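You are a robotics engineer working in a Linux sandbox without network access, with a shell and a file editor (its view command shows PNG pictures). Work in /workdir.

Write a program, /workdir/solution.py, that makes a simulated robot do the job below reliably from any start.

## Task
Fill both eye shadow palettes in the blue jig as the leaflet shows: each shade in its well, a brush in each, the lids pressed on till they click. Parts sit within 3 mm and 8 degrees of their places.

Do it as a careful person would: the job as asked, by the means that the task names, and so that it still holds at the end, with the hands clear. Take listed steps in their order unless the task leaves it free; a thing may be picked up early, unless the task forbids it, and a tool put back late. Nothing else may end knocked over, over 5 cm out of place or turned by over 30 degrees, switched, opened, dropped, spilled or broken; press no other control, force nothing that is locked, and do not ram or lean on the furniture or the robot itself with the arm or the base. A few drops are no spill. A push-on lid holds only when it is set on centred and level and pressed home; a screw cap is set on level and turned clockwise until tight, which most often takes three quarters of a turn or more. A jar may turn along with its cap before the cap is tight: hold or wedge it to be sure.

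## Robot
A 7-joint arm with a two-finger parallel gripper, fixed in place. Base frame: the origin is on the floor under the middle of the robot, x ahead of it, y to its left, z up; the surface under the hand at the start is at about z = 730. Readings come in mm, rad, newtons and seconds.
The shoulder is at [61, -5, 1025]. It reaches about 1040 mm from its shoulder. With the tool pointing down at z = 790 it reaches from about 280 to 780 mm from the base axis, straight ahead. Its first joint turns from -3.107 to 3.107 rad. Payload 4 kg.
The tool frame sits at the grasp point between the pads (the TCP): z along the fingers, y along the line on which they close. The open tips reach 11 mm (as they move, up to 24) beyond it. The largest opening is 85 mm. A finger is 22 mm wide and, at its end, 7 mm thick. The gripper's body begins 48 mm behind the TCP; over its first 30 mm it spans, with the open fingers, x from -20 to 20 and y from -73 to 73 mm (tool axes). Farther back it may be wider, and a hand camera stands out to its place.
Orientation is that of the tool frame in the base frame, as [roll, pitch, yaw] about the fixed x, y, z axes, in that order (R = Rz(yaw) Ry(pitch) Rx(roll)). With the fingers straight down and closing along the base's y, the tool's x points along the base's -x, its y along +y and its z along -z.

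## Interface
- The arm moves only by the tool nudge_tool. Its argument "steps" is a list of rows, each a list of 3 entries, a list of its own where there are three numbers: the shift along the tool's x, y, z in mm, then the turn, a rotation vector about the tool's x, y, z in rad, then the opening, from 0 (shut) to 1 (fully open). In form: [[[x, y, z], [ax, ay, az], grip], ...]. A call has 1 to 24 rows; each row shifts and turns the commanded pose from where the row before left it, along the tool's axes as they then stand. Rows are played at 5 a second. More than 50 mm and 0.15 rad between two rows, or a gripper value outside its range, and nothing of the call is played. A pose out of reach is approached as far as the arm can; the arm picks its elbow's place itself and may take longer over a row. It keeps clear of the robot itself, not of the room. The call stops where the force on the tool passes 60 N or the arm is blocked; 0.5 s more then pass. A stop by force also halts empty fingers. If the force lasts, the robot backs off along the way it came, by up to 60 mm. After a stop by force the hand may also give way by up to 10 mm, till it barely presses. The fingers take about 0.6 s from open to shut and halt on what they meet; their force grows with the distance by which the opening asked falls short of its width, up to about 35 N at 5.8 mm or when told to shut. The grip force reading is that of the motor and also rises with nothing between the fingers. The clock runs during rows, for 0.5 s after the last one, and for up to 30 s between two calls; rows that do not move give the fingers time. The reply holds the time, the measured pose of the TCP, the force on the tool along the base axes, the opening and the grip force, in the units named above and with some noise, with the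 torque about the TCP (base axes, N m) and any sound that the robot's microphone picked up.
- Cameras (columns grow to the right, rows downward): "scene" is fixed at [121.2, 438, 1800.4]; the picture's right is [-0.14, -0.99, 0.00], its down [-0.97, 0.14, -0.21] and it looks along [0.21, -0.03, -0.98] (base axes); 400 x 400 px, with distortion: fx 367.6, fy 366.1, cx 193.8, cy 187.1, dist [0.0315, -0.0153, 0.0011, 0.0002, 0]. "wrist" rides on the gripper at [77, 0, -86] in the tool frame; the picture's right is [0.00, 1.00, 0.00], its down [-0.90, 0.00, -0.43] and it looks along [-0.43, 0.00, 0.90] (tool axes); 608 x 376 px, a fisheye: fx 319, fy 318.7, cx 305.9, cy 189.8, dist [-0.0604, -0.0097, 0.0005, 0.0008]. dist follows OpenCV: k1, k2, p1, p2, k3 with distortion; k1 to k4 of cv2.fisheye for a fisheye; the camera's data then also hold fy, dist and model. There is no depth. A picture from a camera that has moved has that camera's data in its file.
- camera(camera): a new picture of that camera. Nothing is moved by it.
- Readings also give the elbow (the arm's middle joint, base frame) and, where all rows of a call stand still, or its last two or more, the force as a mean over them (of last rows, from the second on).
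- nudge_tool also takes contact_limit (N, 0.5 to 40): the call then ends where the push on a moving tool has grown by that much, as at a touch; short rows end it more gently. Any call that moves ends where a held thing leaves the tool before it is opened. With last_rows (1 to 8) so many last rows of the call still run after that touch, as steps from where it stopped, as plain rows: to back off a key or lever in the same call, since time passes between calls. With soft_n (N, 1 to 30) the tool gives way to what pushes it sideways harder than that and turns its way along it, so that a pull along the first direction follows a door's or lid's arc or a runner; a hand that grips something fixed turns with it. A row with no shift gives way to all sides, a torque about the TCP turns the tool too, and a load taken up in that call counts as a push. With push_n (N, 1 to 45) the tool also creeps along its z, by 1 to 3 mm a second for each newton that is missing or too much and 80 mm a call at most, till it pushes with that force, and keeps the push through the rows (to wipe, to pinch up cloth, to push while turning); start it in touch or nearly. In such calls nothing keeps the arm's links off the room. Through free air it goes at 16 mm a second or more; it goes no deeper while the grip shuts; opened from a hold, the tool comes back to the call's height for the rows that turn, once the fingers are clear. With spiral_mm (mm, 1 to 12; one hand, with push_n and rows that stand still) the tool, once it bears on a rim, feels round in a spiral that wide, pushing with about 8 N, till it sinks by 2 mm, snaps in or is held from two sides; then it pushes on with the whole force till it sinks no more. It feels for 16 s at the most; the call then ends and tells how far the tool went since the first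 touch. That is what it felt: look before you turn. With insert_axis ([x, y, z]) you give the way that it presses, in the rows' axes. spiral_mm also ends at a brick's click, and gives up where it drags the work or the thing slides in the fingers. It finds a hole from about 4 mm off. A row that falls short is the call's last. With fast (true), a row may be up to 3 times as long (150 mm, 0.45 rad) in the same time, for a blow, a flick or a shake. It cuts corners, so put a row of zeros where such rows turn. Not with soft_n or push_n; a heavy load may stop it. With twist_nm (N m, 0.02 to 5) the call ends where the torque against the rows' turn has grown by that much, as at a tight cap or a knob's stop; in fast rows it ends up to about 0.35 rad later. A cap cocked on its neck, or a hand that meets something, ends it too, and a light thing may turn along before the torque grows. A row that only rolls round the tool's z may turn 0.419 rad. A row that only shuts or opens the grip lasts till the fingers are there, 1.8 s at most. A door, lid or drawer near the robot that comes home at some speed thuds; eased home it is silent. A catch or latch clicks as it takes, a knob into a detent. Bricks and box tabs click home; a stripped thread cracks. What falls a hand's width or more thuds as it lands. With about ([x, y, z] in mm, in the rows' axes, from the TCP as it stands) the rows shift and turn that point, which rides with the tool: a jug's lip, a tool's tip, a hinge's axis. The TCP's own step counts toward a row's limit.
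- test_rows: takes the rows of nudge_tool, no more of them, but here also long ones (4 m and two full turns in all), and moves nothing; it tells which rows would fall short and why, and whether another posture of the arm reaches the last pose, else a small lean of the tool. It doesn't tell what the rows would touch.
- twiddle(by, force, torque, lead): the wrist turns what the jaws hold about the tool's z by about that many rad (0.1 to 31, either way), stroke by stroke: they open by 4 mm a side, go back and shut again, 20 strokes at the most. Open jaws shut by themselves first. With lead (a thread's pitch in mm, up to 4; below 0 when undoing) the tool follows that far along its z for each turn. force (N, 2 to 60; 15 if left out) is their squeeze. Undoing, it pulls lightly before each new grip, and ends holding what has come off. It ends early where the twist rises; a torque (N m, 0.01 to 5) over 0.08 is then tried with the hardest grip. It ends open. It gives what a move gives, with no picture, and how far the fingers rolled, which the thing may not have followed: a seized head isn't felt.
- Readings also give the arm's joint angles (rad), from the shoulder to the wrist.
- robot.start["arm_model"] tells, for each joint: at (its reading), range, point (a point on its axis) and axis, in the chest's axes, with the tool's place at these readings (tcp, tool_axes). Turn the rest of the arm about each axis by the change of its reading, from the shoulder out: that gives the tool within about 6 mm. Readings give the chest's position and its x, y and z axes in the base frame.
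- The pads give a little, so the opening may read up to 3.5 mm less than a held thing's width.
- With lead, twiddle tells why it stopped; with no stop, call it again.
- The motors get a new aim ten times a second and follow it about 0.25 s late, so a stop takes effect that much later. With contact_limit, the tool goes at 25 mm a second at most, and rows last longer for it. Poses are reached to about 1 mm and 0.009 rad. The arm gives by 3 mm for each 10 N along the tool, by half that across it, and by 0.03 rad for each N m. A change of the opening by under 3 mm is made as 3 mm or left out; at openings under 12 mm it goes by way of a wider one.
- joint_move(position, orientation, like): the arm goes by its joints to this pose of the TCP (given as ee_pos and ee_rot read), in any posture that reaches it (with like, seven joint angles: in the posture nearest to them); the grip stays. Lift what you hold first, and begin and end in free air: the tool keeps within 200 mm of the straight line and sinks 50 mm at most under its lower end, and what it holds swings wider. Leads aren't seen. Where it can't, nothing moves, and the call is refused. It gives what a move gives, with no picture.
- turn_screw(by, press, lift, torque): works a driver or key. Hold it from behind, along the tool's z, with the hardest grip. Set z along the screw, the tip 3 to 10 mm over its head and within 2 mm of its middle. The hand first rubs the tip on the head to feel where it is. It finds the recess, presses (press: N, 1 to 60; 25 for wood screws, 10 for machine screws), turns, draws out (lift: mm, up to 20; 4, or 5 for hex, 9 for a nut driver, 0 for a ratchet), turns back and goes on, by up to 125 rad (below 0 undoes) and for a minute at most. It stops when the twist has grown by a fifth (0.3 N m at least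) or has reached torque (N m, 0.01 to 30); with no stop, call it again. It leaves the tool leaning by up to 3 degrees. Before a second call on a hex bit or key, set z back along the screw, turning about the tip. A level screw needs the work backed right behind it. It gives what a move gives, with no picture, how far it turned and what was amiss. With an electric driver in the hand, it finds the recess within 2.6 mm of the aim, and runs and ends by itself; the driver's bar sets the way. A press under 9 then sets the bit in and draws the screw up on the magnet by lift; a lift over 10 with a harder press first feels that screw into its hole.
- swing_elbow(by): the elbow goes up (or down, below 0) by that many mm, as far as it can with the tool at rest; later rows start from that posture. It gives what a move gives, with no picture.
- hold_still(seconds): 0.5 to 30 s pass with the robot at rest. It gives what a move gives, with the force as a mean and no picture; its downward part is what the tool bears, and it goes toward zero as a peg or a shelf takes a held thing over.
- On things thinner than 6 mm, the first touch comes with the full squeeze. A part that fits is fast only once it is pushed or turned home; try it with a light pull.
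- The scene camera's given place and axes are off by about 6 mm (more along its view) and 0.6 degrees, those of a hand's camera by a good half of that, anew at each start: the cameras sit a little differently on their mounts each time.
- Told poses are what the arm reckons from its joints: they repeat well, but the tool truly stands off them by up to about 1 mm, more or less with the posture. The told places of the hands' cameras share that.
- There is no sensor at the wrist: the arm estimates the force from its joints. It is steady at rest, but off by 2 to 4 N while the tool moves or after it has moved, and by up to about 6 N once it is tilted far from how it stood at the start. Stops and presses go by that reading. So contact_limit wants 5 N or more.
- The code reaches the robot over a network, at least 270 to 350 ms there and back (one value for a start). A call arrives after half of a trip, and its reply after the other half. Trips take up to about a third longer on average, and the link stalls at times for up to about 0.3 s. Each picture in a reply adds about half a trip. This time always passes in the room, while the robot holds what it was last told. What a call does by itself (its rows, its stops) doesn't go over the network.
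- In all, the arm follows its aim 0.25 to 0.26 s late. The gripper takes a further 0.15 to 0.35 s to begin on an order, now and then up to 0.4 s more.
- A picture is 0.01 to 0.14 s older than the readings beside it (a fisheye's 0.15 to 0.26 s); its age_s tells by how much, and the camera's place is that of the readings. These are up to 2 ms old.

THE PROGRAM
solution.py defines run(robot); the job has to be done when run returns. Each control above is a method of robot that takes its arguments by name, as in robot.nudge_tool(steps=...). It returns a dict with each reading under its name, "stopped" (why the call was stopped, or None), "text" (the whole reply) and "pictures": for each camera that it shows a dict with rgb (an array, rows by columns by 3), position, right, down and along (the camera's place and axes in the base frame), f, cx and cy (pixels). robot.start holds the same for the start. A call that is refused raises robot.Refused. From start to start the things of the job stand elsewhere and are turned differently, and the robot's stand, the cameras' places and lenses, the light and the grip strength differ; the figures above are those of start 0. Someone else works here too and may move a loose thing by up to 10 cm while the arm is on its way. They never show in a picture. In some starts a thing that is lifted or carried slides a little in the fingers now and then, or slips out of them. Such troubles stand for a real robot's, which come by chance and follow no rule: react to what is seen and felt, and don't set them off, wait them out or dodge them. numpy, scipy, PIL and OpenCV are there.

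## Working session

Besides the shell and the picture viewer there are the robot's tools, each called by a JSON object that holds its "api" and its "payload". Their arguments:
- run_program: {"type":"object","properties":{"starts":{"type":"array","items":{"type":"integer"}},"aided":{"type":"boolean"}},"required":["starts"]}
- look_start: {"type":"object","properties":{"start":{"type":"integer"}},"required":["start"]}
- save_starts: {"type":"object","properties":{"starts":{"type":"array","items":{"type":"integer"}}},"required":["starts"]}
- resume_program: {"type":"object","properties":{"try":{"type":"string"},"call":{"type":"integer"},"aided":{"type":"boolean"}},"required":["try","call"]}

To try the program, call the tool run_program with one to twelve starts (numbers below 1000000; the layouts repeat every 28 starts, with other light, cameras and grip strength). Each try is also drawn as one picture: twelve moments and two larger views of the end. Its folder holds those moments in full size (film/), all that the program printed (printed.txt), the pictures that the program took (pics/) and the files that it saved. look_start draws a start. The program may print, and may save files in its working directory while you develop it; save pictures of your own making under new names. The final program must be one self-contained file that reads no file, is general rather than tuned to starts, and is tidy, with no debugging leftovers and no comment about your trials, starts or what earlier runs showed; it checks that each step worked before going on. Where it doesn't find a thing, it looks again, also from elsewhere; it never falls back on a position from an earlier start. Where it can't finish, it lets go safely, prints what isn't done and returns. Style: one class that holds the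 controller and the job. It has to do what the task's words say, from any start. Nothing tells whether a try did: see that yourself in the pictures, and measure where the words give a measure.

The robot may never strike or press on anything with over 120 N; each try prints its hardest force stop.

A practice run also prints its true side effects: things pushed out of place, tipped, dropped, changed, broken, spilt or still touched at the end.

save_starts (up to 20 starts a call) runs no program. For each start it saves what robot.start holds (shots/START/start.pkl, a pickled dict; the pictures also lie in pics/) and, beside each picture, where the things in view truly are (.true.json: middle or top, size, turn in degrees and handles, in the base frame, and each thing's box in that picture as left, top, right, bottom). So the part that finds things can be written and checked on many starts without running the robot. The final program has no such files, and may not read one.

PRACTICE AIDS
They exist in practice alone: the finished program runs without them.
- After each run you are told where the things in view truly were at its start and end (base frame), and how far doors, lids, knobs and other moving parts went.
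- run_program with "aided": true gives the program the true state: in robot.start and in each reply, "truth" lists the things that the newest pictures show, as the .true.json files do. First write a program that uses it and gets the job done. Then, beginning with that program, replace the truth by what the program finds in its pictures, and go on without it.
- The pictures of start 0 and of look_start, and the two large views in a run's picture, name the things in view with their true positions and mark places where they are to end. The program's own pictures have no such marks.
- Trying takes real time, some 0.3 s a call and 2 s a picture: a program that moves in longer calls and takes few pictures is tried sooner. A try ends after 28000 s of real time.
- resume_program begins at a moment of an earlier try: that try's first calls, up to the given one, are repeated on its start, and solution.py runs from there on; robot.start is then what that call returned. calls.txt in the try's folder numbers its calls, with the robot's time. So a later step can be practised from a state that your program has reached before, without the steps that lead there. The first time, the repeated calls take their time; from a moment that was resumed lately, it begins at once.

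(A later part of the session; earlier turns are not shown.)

```bash
cd /workdir && cat src/60_plan.py src/70_work.py
```

```text
    # ------------------------------------------------------------------ keeping clear

    def room(self, points, level, ignore=None):
        """How far points are from the flat things whose tops lie above a level."""
        things = [(self.jig, JIG_HALF, JIG_THICK)]
        things += [(np.r_[self.to_base(self.jig, [x, y, 0]), self.jig[3:]], BRACKET_HALF, BRACKET_HEIGHT)
                   for x in (-BRACKET_X, BRACKET_X) for y in (-NEST_Y, NEST_Y)]
        things += [(part.pose, part.half, part.height) for part in self.parts
                   if part is not ignore and part.pose is not None]
        if self.rest is not None:
            things.append((self.rest, REST_HALF, REST_THICK))
            things += [(np.r_[self.to_base(self.rest, [x, 0, 0]), self.rest[3:]], RAIL_HALF, RAIL_HEIGHT)
                       for x in (-RAIL_X, RAIL_X)]
        room = np.full(points.shape[:-1], 200.0)
        for pose, half, height in things:
            local = np.abs(self.to_local(pose * [1, 1, 1, 0, 0, 1], points)[..., :2])
            out = np.linalg.norm(local, axis=-1) - half[0] if half[0] == half[1] else np.linalg.norm(
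                np.maximum(local - half, 0), axis=-1) + np.minimum((local - half).max(-1), 0)
            room = np.where(pose[2] + height > level, np.minimum(room, out), room)
        return room

    def read_map(self, distances, points):
        """The values of a map of the table under some points."""
        local = self.to_local(self.jig, points)
        cells = [local[..., 1 - axis] / 2 + size // 2 for axis, size in enumerate(distances.shape)]
        return ndimage.map_coordinates(distances, cells, order=1, mode="nearest")

    def free_room(self, points, ignore):
        """How much bare table there is round points, well away from the tall things."""
        return np.min([self.room(points, self.table, ignore), self.read_map(self.to_edge, points),
                       self.read_map(self.to_tall, points) - 40], 0)

    def hazard(self, poses):
        """A cost for each hand pose [x, y, z, heading, lean] that is near something tall or near the arm's limits."""
        points, headings, leans = poses[:, :3], poses[:, 3], poses[:, 4]
        balls = HAND_BALLS
        if self.held is not None and self.held.part.half[0] > 50:
            balls = np.vstack([balls] + [np.r_[self.held.offset + x * self.held.turn[:, 0], self.held.part.half[1]]
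                                         for x in np.linspace(-0.85, 0.85, 5) * self.held.part.half[0]])
        spots = points[:, None] + np.einsum("nij,bj->nbi", self.hand_axes(headings, leans), balls[:, :3])
        near = np.clip(balls[:, 3] + 8 - self.read_map(self.to_tall, spots), 0, 60)
        twist = np.abs(headings - self.bearing(points) + np.pi) - (np.pi - 0.4)
        return (((near / 12) ** 2).sum(1) + (np.maximum(twist, 0) / 0.03) ** 2
                + (np.maximum(self.stretch(points, headings, leans) - ARM_SPAN, 0) / 2) ** 2)

    def travel(self, point, heading, lean):
        """Cross the table to a pose, by way of the point and with the turn where they are safest."""
        self.bank = 0.0
        if self.to_tall is None:
            self.go(point, heading, lean)
            return
        start, goal = np.r_[self.aim, self.heading, self.lean], np.r_[point, heading, lean]
        routes = [[start, goal]]
        for x in range(-300, 301, 60):
            for y in range(-100, 101, 50):
                via = np.r_[self.to_base(self.jig, [x, y, 0])[:2], max(start[2], goal[2])]
                before, after = np.r_[via, start[3:]], np.r_[via, goal[3:]]
                routes += [[start, before, goal], [start, after, goal], [start, before, after, goal]]
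        costs = []
        for route in routes:
            cost = len(route) / 2
            for first, last in zip(route, route[1:]):
                length = np.linalg.norm((last - first) * [1, 1, 1, 100, 200])
                cost += length / 100 * (1 + 3 * self.hazard(np.linspace(first, last, 16)).mean())
            costs.append(cost)
        for pose in routes[int(np.argmin(costs))][1:]:
            self.go(pose[:3], *pose[3:])

    def on_rest(self, part):
        """Whether a part is a brush on the rest, where the fingers have room only between the rails."""
        return part.kind == "brush" and not part.astray and abs(part.pose[2] - self.table - BRUSH_REST) < 1

    def plan_grip(self, part):
        """The best hand pose for taking a part where it lies, with the opening for it.

        A grip that is askew or far off the middle is rough: it only serves to lay the part where it is easier to take.
        So is a leaning grip on a lid, in which the camera doesn't see both of its ends.
        """
        width = 2 * part.half[1]
        if part.kind == "pan":
            ways = [(heading, 0.0, 0.0) for heading in self.jig[5] + np.arange(24) * np.pi / 12]
        else:
            places = (0.0 if part.kind == "brush" else 10.0, -0.3 * part.half[0], -0.6 * part.half[0])
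            ways = [(part.pose[5] + flip, skew, back) for flip in (0, np.pi)
                    for skew in (0.0, -0.2, 0.2, -0.4, 0.4) for back in (places[:1] if self.on_rest(part) else places)]
        yaws, skews, backs, leans = np.array([way + (lean,) for way in ways for lean in 0.08 * np.arange(-8, 4)]).T
        headings = self.unwind(yaws + skews, part.pose)
        normal = self.turn_of(part.pose)[:, 2]
        # The hand banks as a lid does and takes it no deeper than usual, to keep off the case that it may lie on.
        lid = part.kind == "lid"
        banks = lid * -np.arcsin(normal @ self.unit(headings + np.pi / 2))
        axes = self.hand_axes(headings, leans, banks)
        middles = part.pose[:3] - backs[:, None] * (self.unit(yaws).T - np.outer(normal @ self.unit(yaws), UP))
        tilt = np.abs(axes[..., 1] @ normal)
        edge, slant = np.clip(25 * leans, -7, 7), np.abs(leans)
        bites = part.bite - 4 * slant - (part.astray and not lid) * (2 + part.half[1] * tilt + 6 * (1 - normal[2]))
        heights = np.maximum(bites, self.table + 1.4 - middles[:, 2]) + (FINGER_HALF - np.abs(edge)) * np.sin(slant)
        points = middles + heights[:, None] * UP - edge[:, None] * axes[..., 0] - self.tip_length(width) * axes[..., 2]
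        spans = (width + 2 * FINGER_HALF * np.abs(np.sin(skews))) / np.cos(skews)
        tips = np.array([middles + x * self.unit(headings).T + side * (spans[:, None] / 2 + y) * axes[..., 1]
                         for x in (-13, 0, 13) for y in (2, 2 + FINGER_THICK) for side in (-1, 1)])
        room = self.room(tips, tips[..., 2] + part.bite, part).min(0)
        rough = (skews != 0) | (backs < 0) | part.astray
        costs = (self.hazard(np.c_[points, headings, leans]) + np.maximum(10 - room, 0) ** 2 / 8
                 + 20 * np.maximum(1 - room, 0) + 12 * rough + 10 * np.abs(skews) + 10 * slant + 40 * tilt
                 + sum(15 * np.cos(headings - heading) ** 16 for heading in part.shunned)
                 + np.maximum(-backs, 0) / 30 + 0.15 * np.abs(headings - self.unwind(self.jig[5], self.jig)))
        best = int(np.argmin(costs))
        rough |= lid & (slant > 0.2)
        gap = min(spans[best] + 2 * np.clip(room[best] / 2 + 2, 2.5, 6), FULL_GAP)
        return SimpleNamespace(point=points[best], heading=headings[best], lean=leans[best], bank=banks[best],
                               gap=gap, rough=bool(rough[best]))

    def leaning_room(self, middles):
        """For pans at some places: the best headings for turning them over, and what those cost."""
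        headings = self.bearing(middles) - np.pi + np.array([-1.8, -1.5, -1.2, 1.2, 1.5, 1.8])[:, None]
        costs = []
        for row in headings:
            cost = np.maximum(30 - self.room(middles + 40 * self.unit(row).T, self.table + 9), 0) ** 2 / 10
            for lean, back in zip(QUARTER_TURN, (20, 90)):
                leans = np.full_like(row, lean)
                cost += self.hazard(np.c_[middles - back * self.hand_axes(row, leans)[..., 2], row, leans])
            costs.append(cost)
        return np.choose(np.argmin(costs, 0), headings), np.min(costs, 0)

    def free_place(self, part):
        """A pose on the bare table, well within reach, where the held part can be laid down and taken again."""
        x, y = np.mgrid[-330:331:15, -180:181:15].reshape(2, -1)
        middles = self.to_base(self.jig, np.c_[x, y, 0 * x])
        rim = np.array([(a * part.half[0], b * part.half[1], 0) for a in np.linspace(-1, 1, 9) for b in (-1, 0, 1)])
        points = middles[:, None] + rim @ self.turn_of(self.jig).T
        room = self.free_room(points, part).min(1)
        far = np.linalg.norm((middles - self.shoulder)[:, :2], axis=1)
        costs = (np.maximum(35 - room, 0) ** 2 / 10 + np.maximum(np.abs(far - 520) - 130, 0)
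                 + np.linalg.norm(middles - self.tcp, axis=1) / 50)
        if part.capsized:
            costs += self.leaning_room(middles)[1]
        return np.r_[middles[np.argmin(costs)], 0, 0, self.jig[5]]

    # ------------------------------------------------------------------ taking and placing

    def goal_of(self, part):
        frame = self.jig if part.case is None else part.case.pose
        return np.r_[self.to_base(frame, part.place), 0, 0, frame[5]]

    def sits(self, part, tolerance):
        """Whether a part's pose is that of its place."""
        goal = self.goal_of(part)
        turn = 0 if part.kind == "pan" else self.wrap(part.pose[5] - goal[5], np.pi * (1 + (part.kind == "case")))
        return (np.linalg.norm(part.pose[:2] - goal[:2]) < tolerance and abs(turn) * part.half[0] < tolerance
                and self.unevenness(part, goal[2]) < tolerance and not part.capsized)

    def note_grip(self, part):
        """Keep a part's pose as it lies in the hand."""
        self.held = SimpleNamespace(part=part, offset=(part.pose[:3] - self.tcp) @ self.axes,
                                    turn=self.axes.T @ self.turn_of(part.pose))

    def held_pose(self):
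        return np.r_[self.tcp + self.axes @ self.held.offset,
                     Rotation.from_matrix(self.axes @ self.held.turn).as_euler("xyz")]

    def hand_for(self, pose):
        """The hand's point, heading and lean that bring the held part to a pose."""
        heading, lean, _ = self.hand_angles(self.turn_of(pose) @ self.held.turn.T)
        lean = np.clip(lean, -MOST_LEAN, MOST_LEAN)
        point = pose[:3] - self.hand_axes(heading, lean) @ self.held.offset
        return point, self.unwind(heading, point), lean

    def easier_way_round(self, pose):
        """Of a pose and its half turn, the one that the arm brings the held part to more easily."""
        poses = [pose, pose + HALF_TURN]
        hands = np.array([np.r_[self.hand_for(option)] for option in poses])
        twist = np.abs(hands[:, 3] - self.unwind(self.jig[5], self.jig))
        return poses[int(np.argmin(self.hazard(hands) + twist))]

    def holding(self):
        return self.held is not None and self.opening > self.gap + 3

    def check_grip(self):
        if not self.holding():
            raise RuntimeError("it is not in the fingers")

    def approach(self, part):
        """Bring the open hand over a part, looking for it anew till it is where it was thought to be."""
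        for _ in range(7):
            grip = self.plan_grip(part)
            long = part.kind != "pan"
            above = grip.point + (50 if long else 26) * UP - (12 if long else 0) * self.unit(grip.heading)
            self.rise_to(above[2] - self.table)
            self.gap = min(grip.gap + 6, FULL_GAP)
            self.travel(self.within_reach(above, grip.heading, grip.lean), grip.heading, grip.lean)
            if part.astray:
                return grip
            view = self.look()
            expected = part.pose
            chart = self.chart([view], expected, (130 + part.half[0],) * 2, 2)
            pose = self.spot(part, chart, [view], expected[2], expected)[1]
            if pose is None:
                raise RuntimeError("it is no longer where it was")
            part.pose = pose
            if part.kind == "brush" and not self.on_rest(part) and self.roll_clear(part):
                continue
            better = self.plan_grip(part)
            if np.linalg.norm(pose[:2] - expected[:2]) < 12 and (
                    not long or abs(self.wrap(pose[5] - expected[5], np.pi)) < 0.2):
                if np.linalg.norm(better.point - grip.point) > 12 or abs(better.heading - grip.heading) > 0.3:
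                    self.travel(better.point + (self.aim[2] - better.point[2]) * UP, better.heading, better.lean)
                return better
        raise RuntimeError("it could not be seen clearly")

    def roll_clear(self, brush):
        """Roll a brush under the shut fingers off a wall that leaves a finger no room. Tells whether it did."""
        shifts = np.arange(-14, 14.1, 0.5)
        points = self.to_base(brush.pose, [[(x, y, 0) for x in (-FINGER_HALF, 0, FINGER_HALF)] for y in shifts])
        rooms = self.room(points, brush.pose[2] + 3, brush).min(1)
        room, shift = rooms[len(shifts) // 2], shifts[np.argmax(np.minimum(rooms, 17) - np.abs(shifts) / 10)]
        if room > 14.5 or abs(shift) < 1.5:
            return False
        # The brush goes half as far as the fingers, and has to stay within 6 mm of their middle.
        way = np.sign(shift) * self.unit(brush.pose[5] + np.pi / 2)
        ahead = np.clip(6 - room, -5, 3)
        rolled = min(abs(shift), 6 - ahead)
        top = brush.pose[:3] + ahead * way + (brush.height + self.tip_length(0)) * UP
        self.gap = 0.0
        self.settle(top + 10 * UP, self.heading + self.wrap(brush.pose[5] - self.heading, np.pi), 0.0)
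        self.feel_down(top - 4 * UP)
        self.go(self.aim - 1.5 * UP)
        self.move(self.aim + 2 * rolled * way, step=1.2, rest=3)
        self.move(self.aim + 10 * UP, step=1.5)
        brush.pose[:3] += rolled * way
        return True

    def pick(self, part):
        """Take a part and lift it to the carrying height. Tells whether the grip is a rough one."""
        grip = self.approach(part)
        width = 2 * part.half[1]
        self.gap, self.bank = grip.gap, grip.bank
        self.go(grip.point + (part.height + (16 if part.astray else 3)) * UP, grip.heading, grip.lean, rest=3)
        self.trim(0.8)
        touched = self.feel_down(grip.point, 7.0, 1.2 if part.astray else 2.0)
        if not touched and self.tcp[2] - grip.point[2] > 0.5:
            self.trim(0.8)
            touched = self.feel_down(grip.point, 7.0)
        if touched:
            if self.tcp[2] - grip.point[2] > 1.5:
                part.shunned.append(grip.heading)
                if not part.astray:
                    raise RuntimeError("a finger landed on something")
            self.go(self.aim + (0.8 + self.tip_length(width) - self.tip_length(grip.gap)) * UP)
        self.set_gap(width - 12)
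        # The pads square the part up and centre it between them.
        tips = self.tcp + self.tip_length(width) * self.axes[:, 2]
        yaw = self.heading if part.kind == "pan" else part.pose[5]
        along = (part.pose[:3] - tips) @ self.unit(yaw)
        yaw += self.wrap(self.heading - yaw, np.pi)
        pitch = np.arcsin(self.turn_of(part.pose)[:, 2] @ self.unit(yaw))
        roll = self.bank * np.cos(self.heading - yaw)
        part.pose = np.r_[(tips + along * self.unit(yaw))[:2], part.pose[2], roll, pitch, yaw]
        self.note_grip(part)
        self.check_grip()
        self.go(self.aim + (CARRY_HEIGHT[part.kind] + (0 if part.astray else self.table - part.pose[2])) * UP)
        self.check_grip()
        if grip.rough or part.kind == "pan":
            return grip.rough
        self.measure_grip(END_SEARCH)
        return abs(self.to_local(part.pose, self.tcp + self.tip_length(width) * self.axes[:, 2])[0]) > 25

    def carry(self, pose):
        """Bring the held part over a pose."""
        self.travel(*self.hand_for(np.r_[pose[:2], self.table + CARRY_HEIGHT[self.held.part.kind], pose[3:]]))
        self.check_grip()

    def let_go(self):
        """Open a little and rise clear."""
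        part, self.held = self.held.part, None
        self.set_gap(max(self.opening, 2 * part.half[1]) + 7)
        self.go(self.aim + (28 if part.kind == "pan" else 50) * UP)

    def lay_aside(self):
        """Lay the held part on the bare table."""
        part = self.held.part
        pose = self.easier_way_round(self.free_place(part))
        self.carry(pose)
        self.go(self.aim - (CARRY_HEIGHT[part.kind] - 20) * UP)
        self.feel_down(self.aim - 28 * UP, step=1.2)
        self.check_grip()
        part.pose, part.astray, part.shunned = pose, False, []
        self.let_go()

    def turn_over(self, pan):
        """Give a pan two quarter turns; in between it stands on its edge between the open fingers."""
        spot = pan.pose[:3].copy()
        heading = self.leaning_room(spot[None])[0][0]
        first, last = QUARTER_TURN
        width = 2 * PAN_RADIUS
        point = spot + 2 * self.unit(heading) + 4.5 * UP - self.tip_length(width) * self.hand_axes(heading, first)[:, 2]
        self.gap = width + 10
        self.travel(point + 30 * UP, heading, first)
        for middle in (PAN_HEIGHT / 2, PAN_RADIUS):
            self.settle(point + 8 * UP, heading, first)
            self.feel_down(point)
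            self.set_gap(width - 12)
            self.note_grip(pan)
            self.check_grip()
            self.go(self.aim + 18 * UP)
            self.lean_about(spot + (middle + 18) * UP, last)
            self.check_grip()
            self.feel_down(self.aim - 24 * UP)
            self.held = None
            self.set_gap(width + 6)
            self.go(self.aim + 3 * UP)
            self.lean_about(self.aim + self.tip_length(width) * self.aim_axes[:, 2], first)
        pan.pose, pan.last = None, spot

    def measure_grip(self, play=7.5):
        """See how the part lies in the fingers."""
        part = self.held.part
        slack = {"pan": [2, 2, 0.3, 0.01, 0.05, 0], "brush": [3, 3, 0.5, 0, 0.05, 0.03]}.get(
            part.kind, [4, 4, 3, 0, 0.05, 0.03])
        pose, share = self.fit_part(part, [self.look()], self.held_pose(), slack, (12, 6, 3, 2), play)
        self.check_grip()
        if share < 0.45:
            raise RuntimeError("it is not seen in the fingers")
        part.pose = pose
        self.note_grip(part)

    def place(self, part):
        """Lower the held part into its place and let go."""
        goal = self.goal_of(part)
        if part.kind != "case":
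            goal = self.easier_way_round(goal)
        self.carry(goal)
        for x, y in FEELING_ROUND:
            self.measure_grip()
            point, heading, lean = self.hand_for(np.r_[self.to_base(goal, [x, y, 0]), goal[3:]])
            if part.kind == "brush":
                # The fingers have no room beside the pans, so they let the brush go just above them.
                tips = point[2] - self.tip_length(self.opening) * np.cos(lean) - FINGER_HALF * abs(np.sin(lean))
                self.settle(point + (part.case.pose[2] + WELL_FLOOR + PAN_HEIGHT + 1.2 - tips) * UP, heading, lean)
                break
            self.settle(point + (LEAD_IN[part.kind] + 3.5) * UP, heading, lean)
            self.feel_down(point - 4 * UP)
            self.check_grip()
            if self.tcp[2] - point[2] < LEAD_IN[part.kind] - 1.5:
                break
            self.go(self.aim + 14 * UP)
        else:
            raise RuntimeError("it does not go into its place")
        part.pose = goal
        self.let_go()

    def check_place(self, part, view):
        """Measure a part where it belongs and tell whether it sits there."""
        slack = [2, 2, 0, 0.1, 0.1, 0] if part.kind == "pan" else [2, 2, 0, 0, 0, 0.02]
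        play = 7.5 if part.kind == "lid" else END_SEARCH
        part.pose, share = self.fit_part(part, [view], self.goal_of(part), slack, (8, 4, 2, 2), play)
        return share > 0.5 and self.sits(part, 1.8 if part.kind == "case" else 2.3)

    def press_lid(self, lid):
        """Press a lid home with the shut fingers, harder each time, till it clicks."""
        above = self.goal_of(lid)[:3] + (LID_HEIGHT + self.tip_length(0) + 10) * UP
        heading = self.unwind(self.heading, above)
        self.gap = 0.0
        self.travel(above + 25 * UP, heading, 0.0)
        self.go(above)
        self.feel_down(above - 16 * UP)
        if self.tcp[2] < above[2] - 6.5:
            for force in (24, 36, 45):
                if not self.clicked:
                    self.move(self.aim, rest=8, push_n=force)
            if not self.clicked:
                self.move(self.aim - 3 * UP, step=0.5, rest=3)
        self.move(self.aim + 90 * UP, step=30, rest=4)
        self.trim(1.0)

    # ------------------------------------------------------------------ the job

    def check_filling(self, case):
        """Look at both halves of a case; what doesn't sit in it is to be done again. Tells whether all does."""
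        self.rise_to(70)
        self.gap = FULL_GAP
        views = [self.look_from(x, case.place[1], 70, 0) for x in (-105, -15)]
        filling = [part for part in self.parts if part.case is case and part.kind != "lid"]
        amiss = [part for part in filling if not any(self.check_place(part, view) for view in views)]
        # With much amiss, the case itself may have left its nest.
        for part in amiss + [case] * (len(amiss) > 3):
            part.done, part.pose, part.last = False, None, self.goal_of(part)
        return not amiss

    def bring(self, part):
        """One try at getting a part into its place."""
        if part.pose is None:
            self.search(part)
        if not self.sits(part, 2.6):
            if part.kind == "lid" and not part.astray and not self.check_filling(part.case):
                return
            self.clicked = False
            if self.pick(part):
                self.lay_aside()
                if part.capsized:
                    self.turn_over(part)
                return
            self.place(part)
            if not self.check_place(part, self.look()):
                raise RuntimeError("it does not sit in its place")
        if part.kind == "lid":
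            self.press_lid(part)
            if not self.clicked:
                part.astray = True
                self.pick(part)
                self.lay_aside()
                return
        part.pose[2:5] = self.goal_of(part)[2:5]
        part.done = True

    def recover(self, part):
        """After a failed step: lay down what is still held, or note where the part was lost, and rise clear."""
        self.come_to_rest()
        if self.holding():
            try:
                self.rise_to(65)
                self.lay_aside()
                return
            except RuntimeError:
                if self.holding():
                    self.feel_down(np.r_[self.aim[:2], self.table + 20], step=2.0)
        if self.held is not None or part.pose is not None:
            part.last = part.pose if self.held is None else self.held_pose()
        self.held = part.pose = None
        self.set_gap(max(self.opening + 7, self.gap))
        self.move(np.r_[self.aim[:2], max(self.aim[2], self.table + 80)])

    def next_part(self):
        """The first part that is still to be done and for which all is ready."""
        for part in self.parts:
            before = [other for other in self.parts if other is part.case
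                      or part.kind == "lid" and other.case is part.case and other is not part]
            if not part.done and part.tries < MOST_TRIES and all(other.done for other in before):
                return part
        return None

    def set_up(self):
        """Find the jig and the parts; tells whether that worked."""
        for _ in range(3):
            try:
                self.find_jig()
                self.survey(self.calibrate())
                return True
            except RuntimeError as trouble:
                print(f"Setting up: {trouble}.")
                self.move(np.r_[self.aim[:2], max(self.aim[2], self.table + 200)])
        return False

    def run(self):
        ready = self.set_up()
        while ready and (part := self.next_part()):
            part.tries += 1
            try:
                self.bring(part)
            except RuntimeError as trouble:
                print(f"The {part.name}: {trouble}.")
                self.recover(part)
        self.move(np.r_[self.aim[:2], max(self.aim[2], self.table + 150)])
        self.set_gap(FULL_GAP)
        left = [part.name for part in self.parts if not part.done]
        print(f"Not done: {', '.join(left)}." if left else "Both palettes are filled and shut.")


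def run(robot):
    PaletteJob(robot).run()
```

```bash
cd /workdir && cat devtail.py; cat st.py; cat ed.py; cat exp3.py; tail -60 runs/030_start21/trace.txt | cut -c1-260
```

```text
# ---- development only
import pickle, time
class Dev(PaletteJob):
    def __init__(s, robot):
        s.log=[]; s.tag=''; s.trace=open('trace.txt','w')
        super().__init__(robot)
    def say(s,*a):
        print(*[np.round(x,2).tolist() if isinstance(x,(np.ndarray,float,np.floating)) else x for x in a],file=s.trace); s.trace.flush()
    def look(s):
        import inspect
        cam=s.robot.camera
        def spy(**k):
            r=cam(**k); s.truth=r.get('truth'); return r
        rob=s.robot; s.robot=SimpleNamespace(camera=spy,hold_still=rob.hold_still)
        try: v=super().look()
        finally: s.robot=rob
        v.tag=s.tag or '<'.join(f.function for f in inspect.stack()[1:4]); v.truth=s.truth; v.part=getattr(s,'cur',None); v.poses={p.name:None if p.pose is None else p.pose.copy() for p in s.parts}; v.held=None if s.held is None else s.held_pose(); v.index=len(s.log); s.log.append(SimpleNamespace(**dict(vars(v),rgb=v.rgb.astype(np.uint8),seen=None))); s.say('LOOK',v.index,v.tag); return v
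    def move(s,point,*a,**k):
        why=super().move(point,*a,**k); r=s.reply
        s.say('  mv',r['t'],np.array(point,float),'h',np.degrees(s.heading),'l',s.lean,'err',s.tcp-point,np.degrees(np.subtract(s.hand_angles(s.axes,s.heading)[:2],(s.heading,s.lean))),'F',r['force'],'o',r['opening'],r['gripper_force'],'q',np.array(r['joint angles']),(why or '')[:70],[l for l in r['text'].split('\n') if 'heard' in l] or '')
        return why
    def fit_part(s,part,views,pose,*a,**k):
        p,sh=super().fit_part(part,views,pose,*a,**k)
        if not getattr(s,'quiet',0): s.say('  fit',[v.index for v in views],part.kind,p[:3],np.degrees(p[3:]),'moved',(p-pose)[:3],'share',sh)
        return p,sh
    def dump(s):
        out=[]
        for v in s.log:
            d=dict(vars(v)); d['rgb']=cv2.imencode('.png',v.rgb.astype(np.uint8))[1]; d['seen']=None; out.append(d)
        pickle.dump(dict(views=out,state={k:getattr(s,k,None) for k in ('mount','jig','table','shoulder','parts','rest','to_tall','to_edge')}),open('log.pkl','wb'))
    def look_for(s,p,c):
        s.quiet=1
        try: r=super().look_for(p,c)
        finally: s.quiet=0
        s.say('NOTE look_for',len(s.log)-3,None if p.pose is None else np.r_[p.pose[:3],np.degrees(p.pose[3:])].round().astype(int).tolist(),'CAPS' if p.capsized else 'astray' if p.astray else ''); return r
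    def recover(s,p):
        import sys
        s.say('FAIL',sys.exc_info()[1]); super().recover(p)
    def survey(s,*a,**k):
        s.quiet=1
        try: r=super().survey(*a,**k)
        finally: s.quiet=0
        s.say('SURVEY missing',[p.name for p in s.parts if p.pose is None]); return r
    def press_lid(s,p):
        super().press_lid(p); s.say('NOTE click',s.clicked)
    def bring(s,p):
        s.cur=p.name; s.say('BRING',p.name); return super().bring(p)
    def plan_grip(s,p):
        g=super().plan_grip(p); s.say('  grip',g.point,np.degrees(g.heading),g.lean,g.gap,g.bank,g.rough); return g
#!/usr/bin/env python3
# st.py RUN: one line per try of a part that shows something unusual (-a: all)
import sys,re
ALL='-a' in sys.argv
for r in [a for a in sys.argv[1:] if a!='-a']:
    print('==',r); line=''; tag=''; odd=False
    def out():
        if line and (ALL or odd): print(line[:420])
    for l in open(f'/workdir/runs/{r}/trace.txt'):
        n=lambda s:[float(x) for x in re.findall(r'-?\d+\.?\d*(?:e-?\d+)?',s)]
        if l.startswith('BRING'):
            out(); odd=False; nm=0
            line=l[6:].strip().replace(' of the','').replace(' case','C').replace(' pan','')[:12].ljust(12)
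        elif l.startswith('LOOK'): tag=l.split()[2].split('<')[0]; idx=l.split()[1]; par=l
        elif l.startswith(('FAIL','SURVEY','NOTE')):
            if 'missing []' not in l and 'click True' not in l or 'BRING' in l: odd=True
            line+=' !'+l.strip().replace('NOTE ','').replace(', ',',')[:64]
        elif l.startswith('  fit') and line and tag not in('approach',):
            a=n(l.split(']',1)[1]); big=max(abs(a[6]),abs(a[7]))>1.4 or abs(a[8])>2 or a[9]<0.7
            if 'check_filling' in par and (not big or a[9]==0): continue
            if tag[0]=='m': nm+=1
            odd|=big or nm>1
            line+=f" {tag[:1]}{idx}({a[6]:.1f},{a[7]:.1f},{a[8]:.1f} t{a[3]:.0f},{a[4]:.0f} s{a[9]:.2f})"
        elif l.startswith('  grip') and line:
            a=n(l); g=f" l{a[4]:.2f}{'R' if 'True' in l else ''}"
            if (abs(a[4])>0.01 or 'True' in l) and g not in line: line+=g; odd|='True' in l
        elif 'stopped in' in l and line: line+=' T%.1f'%n(l.split('err')[1])[2]
    out()
def sub(p,*pairs):
    p='/workdir/'+p; t=open(p).read()
    for a,b in pairs:
        assert a in t,(p,a); t=t.replace(a,b)
    open(p,'w').write(t)
def cut(p,a,b,new):
    p='/workdir/'+p; t=open(p).read(); i=t.index(a); j=t.index(b,i) if b else len(t); open(p,'w').write(t[:i]+new+t[j:])
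def run(robot):
    s=Dev(robot)
    try: s.run()
    finally: s.dump()
  mv 2798.4 [520.46, 370.7, 840.64] h -255.76 l 0.0 err [1.04, 1.0, 0.26] [0.18, 0.11] F [1.1, -1.2, -3.6] o 84.8 0.1 q [0.36, 0.97, -0.7, 1.2, 0.61, 1.18, -2.38]  
LOOK 109 look_round<look_for<look_for
NOTE look_for 107 [520, 371, 747, 5, 2, -50] astray
NOTE jig [50, -45, 16] 0.76
  grip [512.48, 377.79, 769.59] -50.27 0.0 67.92 0.1 True
  mv 2810.7 [504.81, 387.02, 819.59] h -50.27 l 0.0 err [0.69, 1.48, -2.69] [0.27, 0.11] F [-0.1, -1.1, -2.7] o 74.0 0.0 q [0.23, 1.24, -1.27, 1.23, 1.15, 1.42, 0.89]  
  mv 2812.3 [512.48, 377.79, 796.59] h -50.27 l 0.0 err [0.42, 0.91, -2.59] [0.39, 0.11] F [1.2, -1.0, -2.0] o 68.0 0.0 q [0.16, 1.25, -1.27, 1.37, 1.25, 1.29, 0.82]  
  mv 2817.3 [512.48, 377.79, 769.59] h -50.27 l 0.0 err [0.72, 1.01, -1.09] [-0.13, 0.11] F [0.3, 0.0, -1.3] o 68.0 0.1 q [0.17, 1.28, -1.23, 1.38, 1.28, 1.25, 0.79]  
  mv 2818.8 [512.48, 377.79, 769.59] h -50.27 l 0.0 err [0.62, 0.91, -0.69] [-0.13, 0.11] F [0.5, -1.2, -1.0] o 56.4 42.9 q [0.17, 1.28, -1.23, 1.39, 1.28, 1.24, 0.78]  
  mv 2820.7 [512.48, 377.79, 803.59] h -50.27 l 0.0 err [1.12, 0.51, -0.49] [-0.13, -0.0] F [2.5, -1.6, -3.4] o 56.4 42.5 q [0.16, 1.24, -1.28, 1.37, 1.24, 1.3, 0.81]  
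  mv 2823.5 [561.6, 180.97, 786.17] h -44.96 l 0.04 err [1.2, 2.03, -0.57] [-0.11, -0.22] F [-0.5, -1.3, -4.4] o 56.4 42.7 q [-0.22, 1.24, -1.27, 1.5, 1.24, 1.33, 1.16]  
  mv 2825.4 [561.6, 180.97, 772.17] h -44.96 l 0.04 err [1.4, 0.73, -0.57] [-0.11, -0.22] F [2.1, 0.1, -2.6] o 56.4 43.1 q [-0.22, 1.26, -1.27, 1.51, 1.27, 1.32, 1.14]  
  mv 2829.9 [561.6, 180.97, 744.17] h -44.96 l 0.04 err [1.9, 1.33, 9.53] [-0.11, 0.01] F [1.0, -2.3, -1.1] o 56.4 42.4 q [-0.21, 1.28, -1.24, 1.52, 1.29, 1.29, 1.13] stopped in row 18: the force on the tool changed by as much as was ask 
  mv 2831.7 [563.5, 182.3, 753.7] h -44.96 l 0.04 err [0.0, 0.0, -0.1] [-0.17, -0.11] F [1.1, -2.4, -1.7] o 63.2 0.0 q [-0.21, 1.28, -1.24, 1.52, 1.29, 1.29, 1.13]  
  mv 2832.9 [563.5, 182.3, 803.7] h -44.96 l 0.04 err [-0.5, -1.2, -0.4] [-0.17, -0.05] F [1.3, -0.1, -1.9] o 63.2 0.1 q [-0.22, 1.2, -1.28, 1.5, 1.21, 1.34, 1.17]  
BRING lid of the white case
  mv 2835.8 [464.81, 426.17, 800.64] h -45.04 l 0.0 err [1.09, -1.67, 0.46] [0.14, 0.11] F [1.2, -1.3, -1.4] o 85.3 0.1 q [0.32, 1.25, -1.26, 1.25, 1.17, 1.39, 0.88]  
LOOK 110 look_from<check_filling<bring
  mv 2840.0 [528.41, 362.49, 800.64] h -45.04 l 0.0 err [-0.31, -0.89, 0.36] [0.03, -0.0] F [0.7, -1.2, -1.1] o 85.3 0.1 q [0.17, 1.26, -1.27, 1.23, 1.18, 1.4, 1.03]  
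LOOK 111 look_from<check_filling<bring
  fit [110] pan [437.65, 465.42, 742.64] [1.0, 0.65, 314.97] moved [-0.54, -0.1, 0.0] share 1.0
  fit [110] pan [458.81, 444.17, 742.64] [-0.28, 0.45, 314.97] moved [-0.58, -0.12, 0.0] share 1.0
  fit [110] pan [480.42, 423.03, 742.64] [-0.27, 0.29, 314.97] moved [-0.17, -0.04, 0.0] share 1.0
  fit [110] pan [501.04, 402.22, 742.64] [-0.03, 0.23, 314.97] moved [-0.75, 0.39, 0.0] share 1.0
  fit [110] pan [522.07, 380.92, 742.64] [-0.12, 0.53, 314.97] moved [-0.92, 0.31, 0.0] share 1.0
  fit [110] pan [543.75, 359.18, 742.64] [0.11, 0.44, 314.97] moved [-0.44, -0.21, 0.0] share 1.0
  fit [110] brush [474.16, 395.57, 743.14] [0.0, 0.0, 314.8] moved [0.24, 0.37, 0.0] share 0.93
  grip [562.22, 180.03, 752.89] -45.04 0.0 68.0 -0.0 False
  mv 2843.2 [528.41, 362.49, 802.89] h -45.04 l 0.0 err [-0.61, -0.99, 0.31] [0.03, -0.11] F [-0.1, -1.1, -0.9] o 85.3 0.1 q [0.17, 1.26, -1.27, 1.23, 1.17, 1.4, 1.03]  
  mv 2845.7 [553.74, 188.52, 802.89] h -45.04 l 0.0 err [-0.04, -0.02, 0.41] [0.03, -0.0] F [1.1, -2.0, -1.8] o 74.0 0.1 q [-0.23, 1.22, -1.31, 1.5, 1.2, 1.35, 1.17]  
LOOK 112 approach<pick<bring
  fit [112] lid [572.32, 174.47, 730.64] [0.0, 0.0, -45.36] moved [4.44, -2.73, 0.0] share 0.94
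  fit [112] lid [572.32, 174.47, 730.64] [0.0, 0.0, 314.64] moved [3.03, 1.51, 0.0] share 0.94
  fit [112] lid [572.32, 174.47, 730.64] [0.0, 0.0, 314.64] moved [0.0, -0.0, 0.0] share 0.94
  grip [565.29, 181.58, 752.89] -45.36 0.0 68.0 -0.0 False
  mv 2850.7 [565.29, 181.58, 766.89] h -45.36 l 0.0 err [0.21, -0.08, 0.01] [-0.17, -0.0] F [1.0, -1.0, -2.1] o 68.0 0.1 q [-0.23, 1.27, -1.26, 1.49, 1.24, 1.3, 1.18]  
  mv 2853.2 [565.29, 181.58, 752.89] h -45.36 l 0.0 err [0.21, -1.38, -0.39] [0.35, -0.0] F [-0.1, -0.6, -2.2] o 68.0 0.0 q [-0.23, 1.29, -1.24, 1.49, 1.25, 1.28, 1.18]  
  mv 2854.8 [565.29, 181.58, 752.89] h -45.36 l 0.0 err [-0.09, -1.08, -0.39] [0.35, -0.0] F [0.0, -0.5, -1.9] o 55.9 42.8 q [-0.23, 1.29, -1.24, 1.49, 1.25, 1.28, 1.18]  
  mv 2856.0 [565.29, 181.58, 786.89] h -45.36 l 0.0 err [0.01, -0.58, 0.01] [0.35, -0.0] F [1.4, -0.3, -2.2] o 55.9 42.8 q [-0.23, 1.25, -1.29, 1.48, 1.22, 1.34, 1.2]  
LOOK 113 measure_grip<pick<bring
  fit [113] lid [571.74, 174.76, 764.49] [0.0, -0.56, -45.55] moved [0.12, 0.28, -0.16] share 1.0
  mv 2860.6 [478.06, 412.01, 786.75] h -44.5 l -0.01 err [-1.06, -0.71, -0.75] [-0.11, 0.16] F [0.4, -0.7, -1.6] o 55.9 42.5 q [0.28, 1.28, -1.25, 1.27, 1.19, 1.36, 0.9]  
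LOOK 114 measure_grip<place<bring
  fit [114] lid [483.42, 404.77, 764.05] [0.28, 0.13, -44.99] moved [-0.1, 0.02, -0.25] share 0.93
  mv 2864.2 [478.13, 412.02, 772.47] h -44.54 l -0.01 err [-0.93, -1.02, -0.07] [0.04, -0.12] F [0.4, 0.7, -2.4] o 55.9 42.6 q [0.28, 1.29, -1.24, 1.28, 1.2, 1.34, 0.9]  
  mv 2865.9 [478.13, 412.02, 772.47] h -44.54 l -0.01 err [-0.13, -0.02, -0.07] [0.04, 0.22] F [0.3, -0.7, -0.5] o 55.9 42.7 q [0.29, 1.3, -1.24, 1.26, 1.19, 1.35, 0.9]  
  mv 2867.6 [478.13, 412.02, 772.47] h -44.54 l -0.01 err [0.47, -0.12, 0.13] [0.04, -0.18] F [0.3, -0.8, -2.0] o 55.9 43.3 q [0.28, 1.3, -1.24, 1.28, 1.2, 1.34, 0.9]  
  mv 2871.8 [478.13, 412.02, 760.97] h -44.54 l -0.01 err [0.37, 0.28, 4.63] [0.04, 0.45] F [0.1, -1.1, -2.2] o 55.9 41.9 q [0.29, 1.3, -1.22, 1.26, 1.2, 1.34, 0.9] stopped in row 15: the force on the tool changed by as much as was ask 
  mv 2873.2 [478.5, 412.3, 765.6] h -44.54 l -0.01 err [0.0, -0.2, -0.1] [0.04, -0.01] F [1.2, -0.4, -2.6] o 63.2 0.0 q [0.29, 1.3, -1.23, 1.27, 1.2, 1.33, 0.9]  
  mv 2874.5 [478.5, 412.3, 815.6] h -44.54 l -0.01 err [-0.1, -0.3, 0.1] [0.04, -0.12] F [1.6, -1.2, -4.4] o 63.2 0.1 q [0.29, 1.23, -1.25, 1.24, 1.13, 1.4, 0.93]  
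LOOK 115 bring<bring<run
  fit [115] lid [484.93, 405.91, 742.64] [0.0, 0.0, 314.99] moved [0.32, 0.03, 0.0] share 0.95
  mv 2878.3 [484.61, 405.88, 812.35] h -44.54 l 0.0 err [-0.01, -0.38, -0.05] [0.04, -0.06] F [0.2, -1.0, -1.3] o 0.0 34.7 q [0.28, 1.23, -1.24, 1.24, 1.13, 1.4, 0.95]  
  mv 2879.4 [484.61, 405.88, 787.35] h -44.54 l 0.0 err [0.39, -0.38, 0.55] [0.04, -0.0] F [0.7, -1.3, -1.3] o 0.0 34.7 q [0.27, 1.27, -1.24, 1.25, 1.18, 1.37, 0.93]  
  mv 2883.9 [484.61, 405.88, 771.35] h -44.54 l 0.0 err [0.49, -0.58, 6.85] [0.04, -0.06] F [1.0, -0.8, -0.8] o 0.0 33.0 q [0.28, 1.28, -1.23, 1.26, 1.18, 1.35, 0.92] stopped in row 18: the force on the tool changed by as much as was ask 
  mv 2886.6 [485.1, 405.3, 778.2] h -44.54 l 0.0 err [-0.1, 0.4, -1.7] [0.04, -0.0] F [-3.2, -6.2, 24.6] o 0.0 32.7 q [0.28, 1.28, -1.22, 1.27, 1.18, 1.34, 0.92]  ['heard: snap']
  mv 2888.8 [485.1, 405.3, 868.2] h -44.54 l 0.0 err [-0.2, -0.2, -17.4] [0.04, -0.11] F [0.3, -1.2, -2.1] o 0.0 34.5 q [0.28, 1.18, -1.28, 1.2, 1.1, 1.46, 0.97] the arm fell short 
NOTE click True
  mv 2889.9 [484.9, 405.1, 880.64] h -44.54 l 0.0 err [-0.1, 0.6, 0.36] [0.04, -0.11] F [0.3, -1.2, -3.0] o 0.0 34.6 q [0.28, 1.14, -1.29, 1.17, 1.06, 1.5, 0.99]  
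  mv 2891.7 [484.9, 405.1, 880.64] h -44.54 l 0.0 err [-0.2, 0.7, 0.16] [0.04, -0.11] F [0.1, -1.2, -2.8] o 84.8 0.1 q [0.29, 1.14, -1.29, 1.17, 1.06, 1.5, 0.99]  
```

```bash
cd /workdir && grep -n "LOOK 53 " runs/030_start21/trace.txt; awk '/LOOK 53 /{f=1} f{print; n++} n>48{exit}' runs/030_start21/trace.txt | cut -c1-220; cat runs/030_start21/printed.txt | head -30
```

```text
351:LOOK 53 look_round<look_for<look_for
LOOK 53 look_round<look_for<look_for
  mv 2199.3 [534.95, 485.75, 840.64] h -135.83 l 0.0 err [0.05, 0.05, -0.84] [0.06, 0.11] F [1.8, -2.1, -1.2] o 84.8 0.0 q [0.58, 1.2, -0.82, 0.68, 0.75, 1.45, -0.3]  
LOOK 54 look_round<look_for<look_for
  mv 2205.8 [559.95, 485.75, 840.64] h -250.42 l 0.0 err [0.65, -0.85, -0.54] [0.0, 0.17] F [1.7, -0.9, -2.3] o 84.8 0.1 q [0.64, 1.21, -0.57, 0.54, 0.53, 1.47, -2.15]  
LOOK 55 look_round<look_for<look_for
NOTE look_for 53 [539, 512, 743, -23, -2, -42] astray
NOTE jig [-36, 68, 13] 0.83
  grip [536.99, 523.95, 763.92] -42.21 0.0 67.81 -0.39 True
  mv 2211.5 [516.44, 438.16, 840.64] h -250.42 l 0.0 err [-0.24, -0.66, -1.34] [0.12, 0.11] F [0.2, -0.9, -3.1] o 74.0 0.0 q [0.52, 1.03, -0.61, 1.0, 0.54, 1.25, -2.28]  
  mv 2218.8 [524.8, 528.26, 813.92] h -42.21 l 0.0 err [-0.5, -0.66, -2.62] [0.24, 0.11] F [0.1, -1.8, -3.1] o 74.0 0.1 q [0.67, 1.34, -1.05, 0.51, 1.01, 1.54, 1.31]  
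  mv 2220.3 [536.99, 523.95, 790.92] h -42.09 l -0.0 err [-10.99, 1.35, 14.88] [0.0, 0.0] F [0.6, -1.2, -1.8] o 68.0 0.2 q [0.83, 1.45, -1.02, 0.05, 1.01, 1.75, 1.53] the arm fell short 
FAIL a move was stopped (the arm fell short)
  mv 2223.3 [526.0, 525.3, 805.8] h -42.09 l 0.0 err [-0.5, -0.9, 0.4] [0.0, -0.0] F [1.0, -1.5, -1.6] o 74.8 0.0 q [0.82, 1.44, -1.03, 0.09, 1.01, 1.74, 1.51]  
  mv 2224.4 [526.0, 525.3, 810.64] h -42.09 l 0.0 err [-0.9, -2.1, 0.16] [0.0, -0.0] F [0.9, 0.3, -2.4] o 74.8 0.1 q [0.8, 1.43, -1.03, 0.13, 1.01, 1.73, 1.49]  
BRING lid of the black case
  mv 2225.6 [526.0, 525.3, 840.64] h -42.09 l 0.0 err [-6.8, -9.0, -2.44] [0.0, -0.0] F [1.3, 0.6, -3.1] o 74.8 0.1 q [0.75, 1.36, -1.03, 0.26, 0.99, 1.73, 1.43] the arm fell short 
FAIL a move was stopped (the arm fell short)
  mv 2228.3 [519.2, 516.3, 838.2] h -42.09 l 0.0 err [-0.2, 0.4, 0.9] [0.0, -0.0] F [0.5, 0.3, -2.8] o 82.1 0.0 q [0.76, 1.36, -1.03, 0.25, 0.99, 1.74, 1.43]  
  mv 2229.3 [519.2, 516.3, 838.2] h -42.09 l 0.0 err [-0.2, 0.4, 0.9] [0.0, -0.0] F [0.5, 0.3, -2.8] o 82.1 0.1 q [0.76, 1.36, -1.03, 0.25, 0.99, 1.74, 1.43]  
BRING lid of the black case
  mv 2230.4 [519.2, 516.3, 840.64] h -42.09 l 0.0 err [-0.7, -0.3, 1.06] [0.0, -0.0] F [1.2, -0.8, -2.3] o 82.1 0.0 q [0.75, 1.36, -1.03, 0.26, 0.99, 1.74, 1.43]  
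  mv 2232.6 [539.43, 511.76, 840.64] h -18.54 l 0.0 err [-1.33, -0.36, 3.86] [-0.8, 6.93] F [0.3, -0.1, -1.5] o 84.8 0.0 q [0.39, 1.18, -1.15, 1.13, 1.2, 1.14, 1.39]  
LOOK 56 look_round<look_for<look_for
  mv 2238.8 [514.43, 486.76, 840.64] h -133.13 l 0.0 err [0.17, 0.74, -6.34] [-0.06, -17.3] F [0.4, -1.1, -2.9] o 84.8 0.0 q [0.41, 1.02, -0.87, 1.3, 0.97, 0.91, -0.61]  
LOOK 57 look_round<look_for<look_for
  mv 2244.8 [539.43, 511.76, 840.64] h -247.72 l 0.0 err [-1.03, -0.06, 4.36] [1.03, 7.51] F [0.3, -0.8, -0.8] o 84.8 0.0 q [0.6, 0.96, -0.48, 1.14, 0.52, 0.85, -2.31]  
LOOK 58 look_round<look_for<look_for
NOTE look_for 56 [540, 512, 743, -20, -2, -42] astray
NOTE jig [-36, 68, 12] 0.77
  grip [536.72, 523.25, 763.76] -42.26 0.0 68.0 -0.36 True
  mv 2250.6 [474.05, 480.61, 840.64] h -247.72 l 0.0 err [1.05, 1.69, -16.34] [1.2, 7.39] F [-0.1, 0.3, -0.7] o 74.0 0.1 q [0.61, 0.85, -0.45, 1.45, 0.58, 0.66, -2.47] the arm fell short 
FAIL a move was stopped (the arm fell short)
  mv 2253.4 [475.1, 482.3, 824.3] h -247.72 l 0.0 err [0.2, 0.0, 0.0] [1.2, 7.39] F [-0.1, 0.2, -0.6] o 80.7 0.1 q [0.61, 0.85, -0.45, 1.45, 0.58, 0.66, -2.47]  
  mv 2254.5 [475.1, 482.3, 824.3] h -247.72 l 0.0 err [0.2, 0.0, -0.1] [1.2, 7.39] F [-0.1, 0.2, -0.6] o 80.7 0.1 q [0.61, 0.85, -0.45, 1.45, 0.58, 0.66, -2.47]  
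BRING lid of the black case
  mv 2255.6 [475.1, 482.3, 840.64] h -247.72 l 0.0 err [-3.6, -3.7, -0.24] [1.2, 7.51] F [1.6, -0.5, -2.3] o 80.7 0.1 q [0.6, 0.82, -0.46, 1.45, 0.56, 0.68, -2.46]  
  mv 2256.9 [539.61, 511.56, 840.64] h -247.75 l 0.0 err [-5.81, -5.76, 18.56] [1.22, 7.51] F [0.0, -0.2, -2.9] o 84.8 0.1 q [0.59, 0.93, -0.49, 1.15, 0.51, 0.87, -2.3] the arm fell short 
FAIL a move was stopped (the arm fell short)
  mv 2259.3 [533.8, 505.8, 859.2] h -247.75 l 0.0 err [-0.1, -0.1, 0.4] [1.22, 7.39] F [0.6, -0.7, -2.5] o 84.8 0.1 q [0.59, 0.92, -0.49, 1.16, 0.51, 0.86, -2.31]  
  mv 2260.3 [533.8, 505.8, 859.2] h -247.75 l 0.0 err [0.0, -0.1, 0.4] [1.22, 7.39] F [0.7, -0.6, -2.6] o 84.8 0.0 q [0.59, 0.92, -0.49, 1.16, 0.51, 0.86, -2.31]  
BRING lid of the black case
  mv 2261.5 [539.61, 511.56, 840.64] h -247.75 l 0.0 err [4.49, 4.24, 3.46] [1.22, 7.39] F [0.8, -1.6, -1.8] o 84.8 0.1 q [0.6, 0.97, -0.48, 1.1, 0.52, 0.86, -2.29]  
LOOK 59 look_round<look_for<look_for
  mv 2267.9 [514.61, 486.56, 840.64] h -133.02 l -0.3 err [4.69, 4.84, -7.04] [0.0, 0.0] F [1.2, -0.5, -2.2] o 84.8 0.0 q [0.42, 1.03, -0.87, 1.28, 0.97, 0.92, -0.6] the arm fell short 
FAIL a move was stopped (the arm fell short)
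  mv 2270.3 [519.3, 491.4, 833.6] h -133.02 l -0.3 err [0.2, 0.0, 0.0] [-0.11, -0.0] F [1.2, -0.6, -2.2] o 84.8 0.0 q [0.42, 1.03, -0.87, 1.28, 0.97, 0.92, -0.6]  
  mv 2271.3 [519.3, 491.4, 833.6] h -133.02 l -0.3 err [0.2, 0.0, 0.0] [-0.11, -0.0] F [1.2, -0.6, -2.2] o 84.8 0.1 q [0.42, 1.03, -0.87, 1.28, 0.97, 0.92, -0.6]  
BRING lid of the black case
  mv 2272.4 [519.3, 491.4, 840.64] h -133.02 l -0.3 err [0.9, 0.3, -0.04] [-0.11, 0.0] F [0.5, -2.4, -2.4] o 84.8 0.0 q [0.42, 1.02, -0.87, 1.27, 0.96, 0.93, -0.59]  
Not done: lid of the black case.
```

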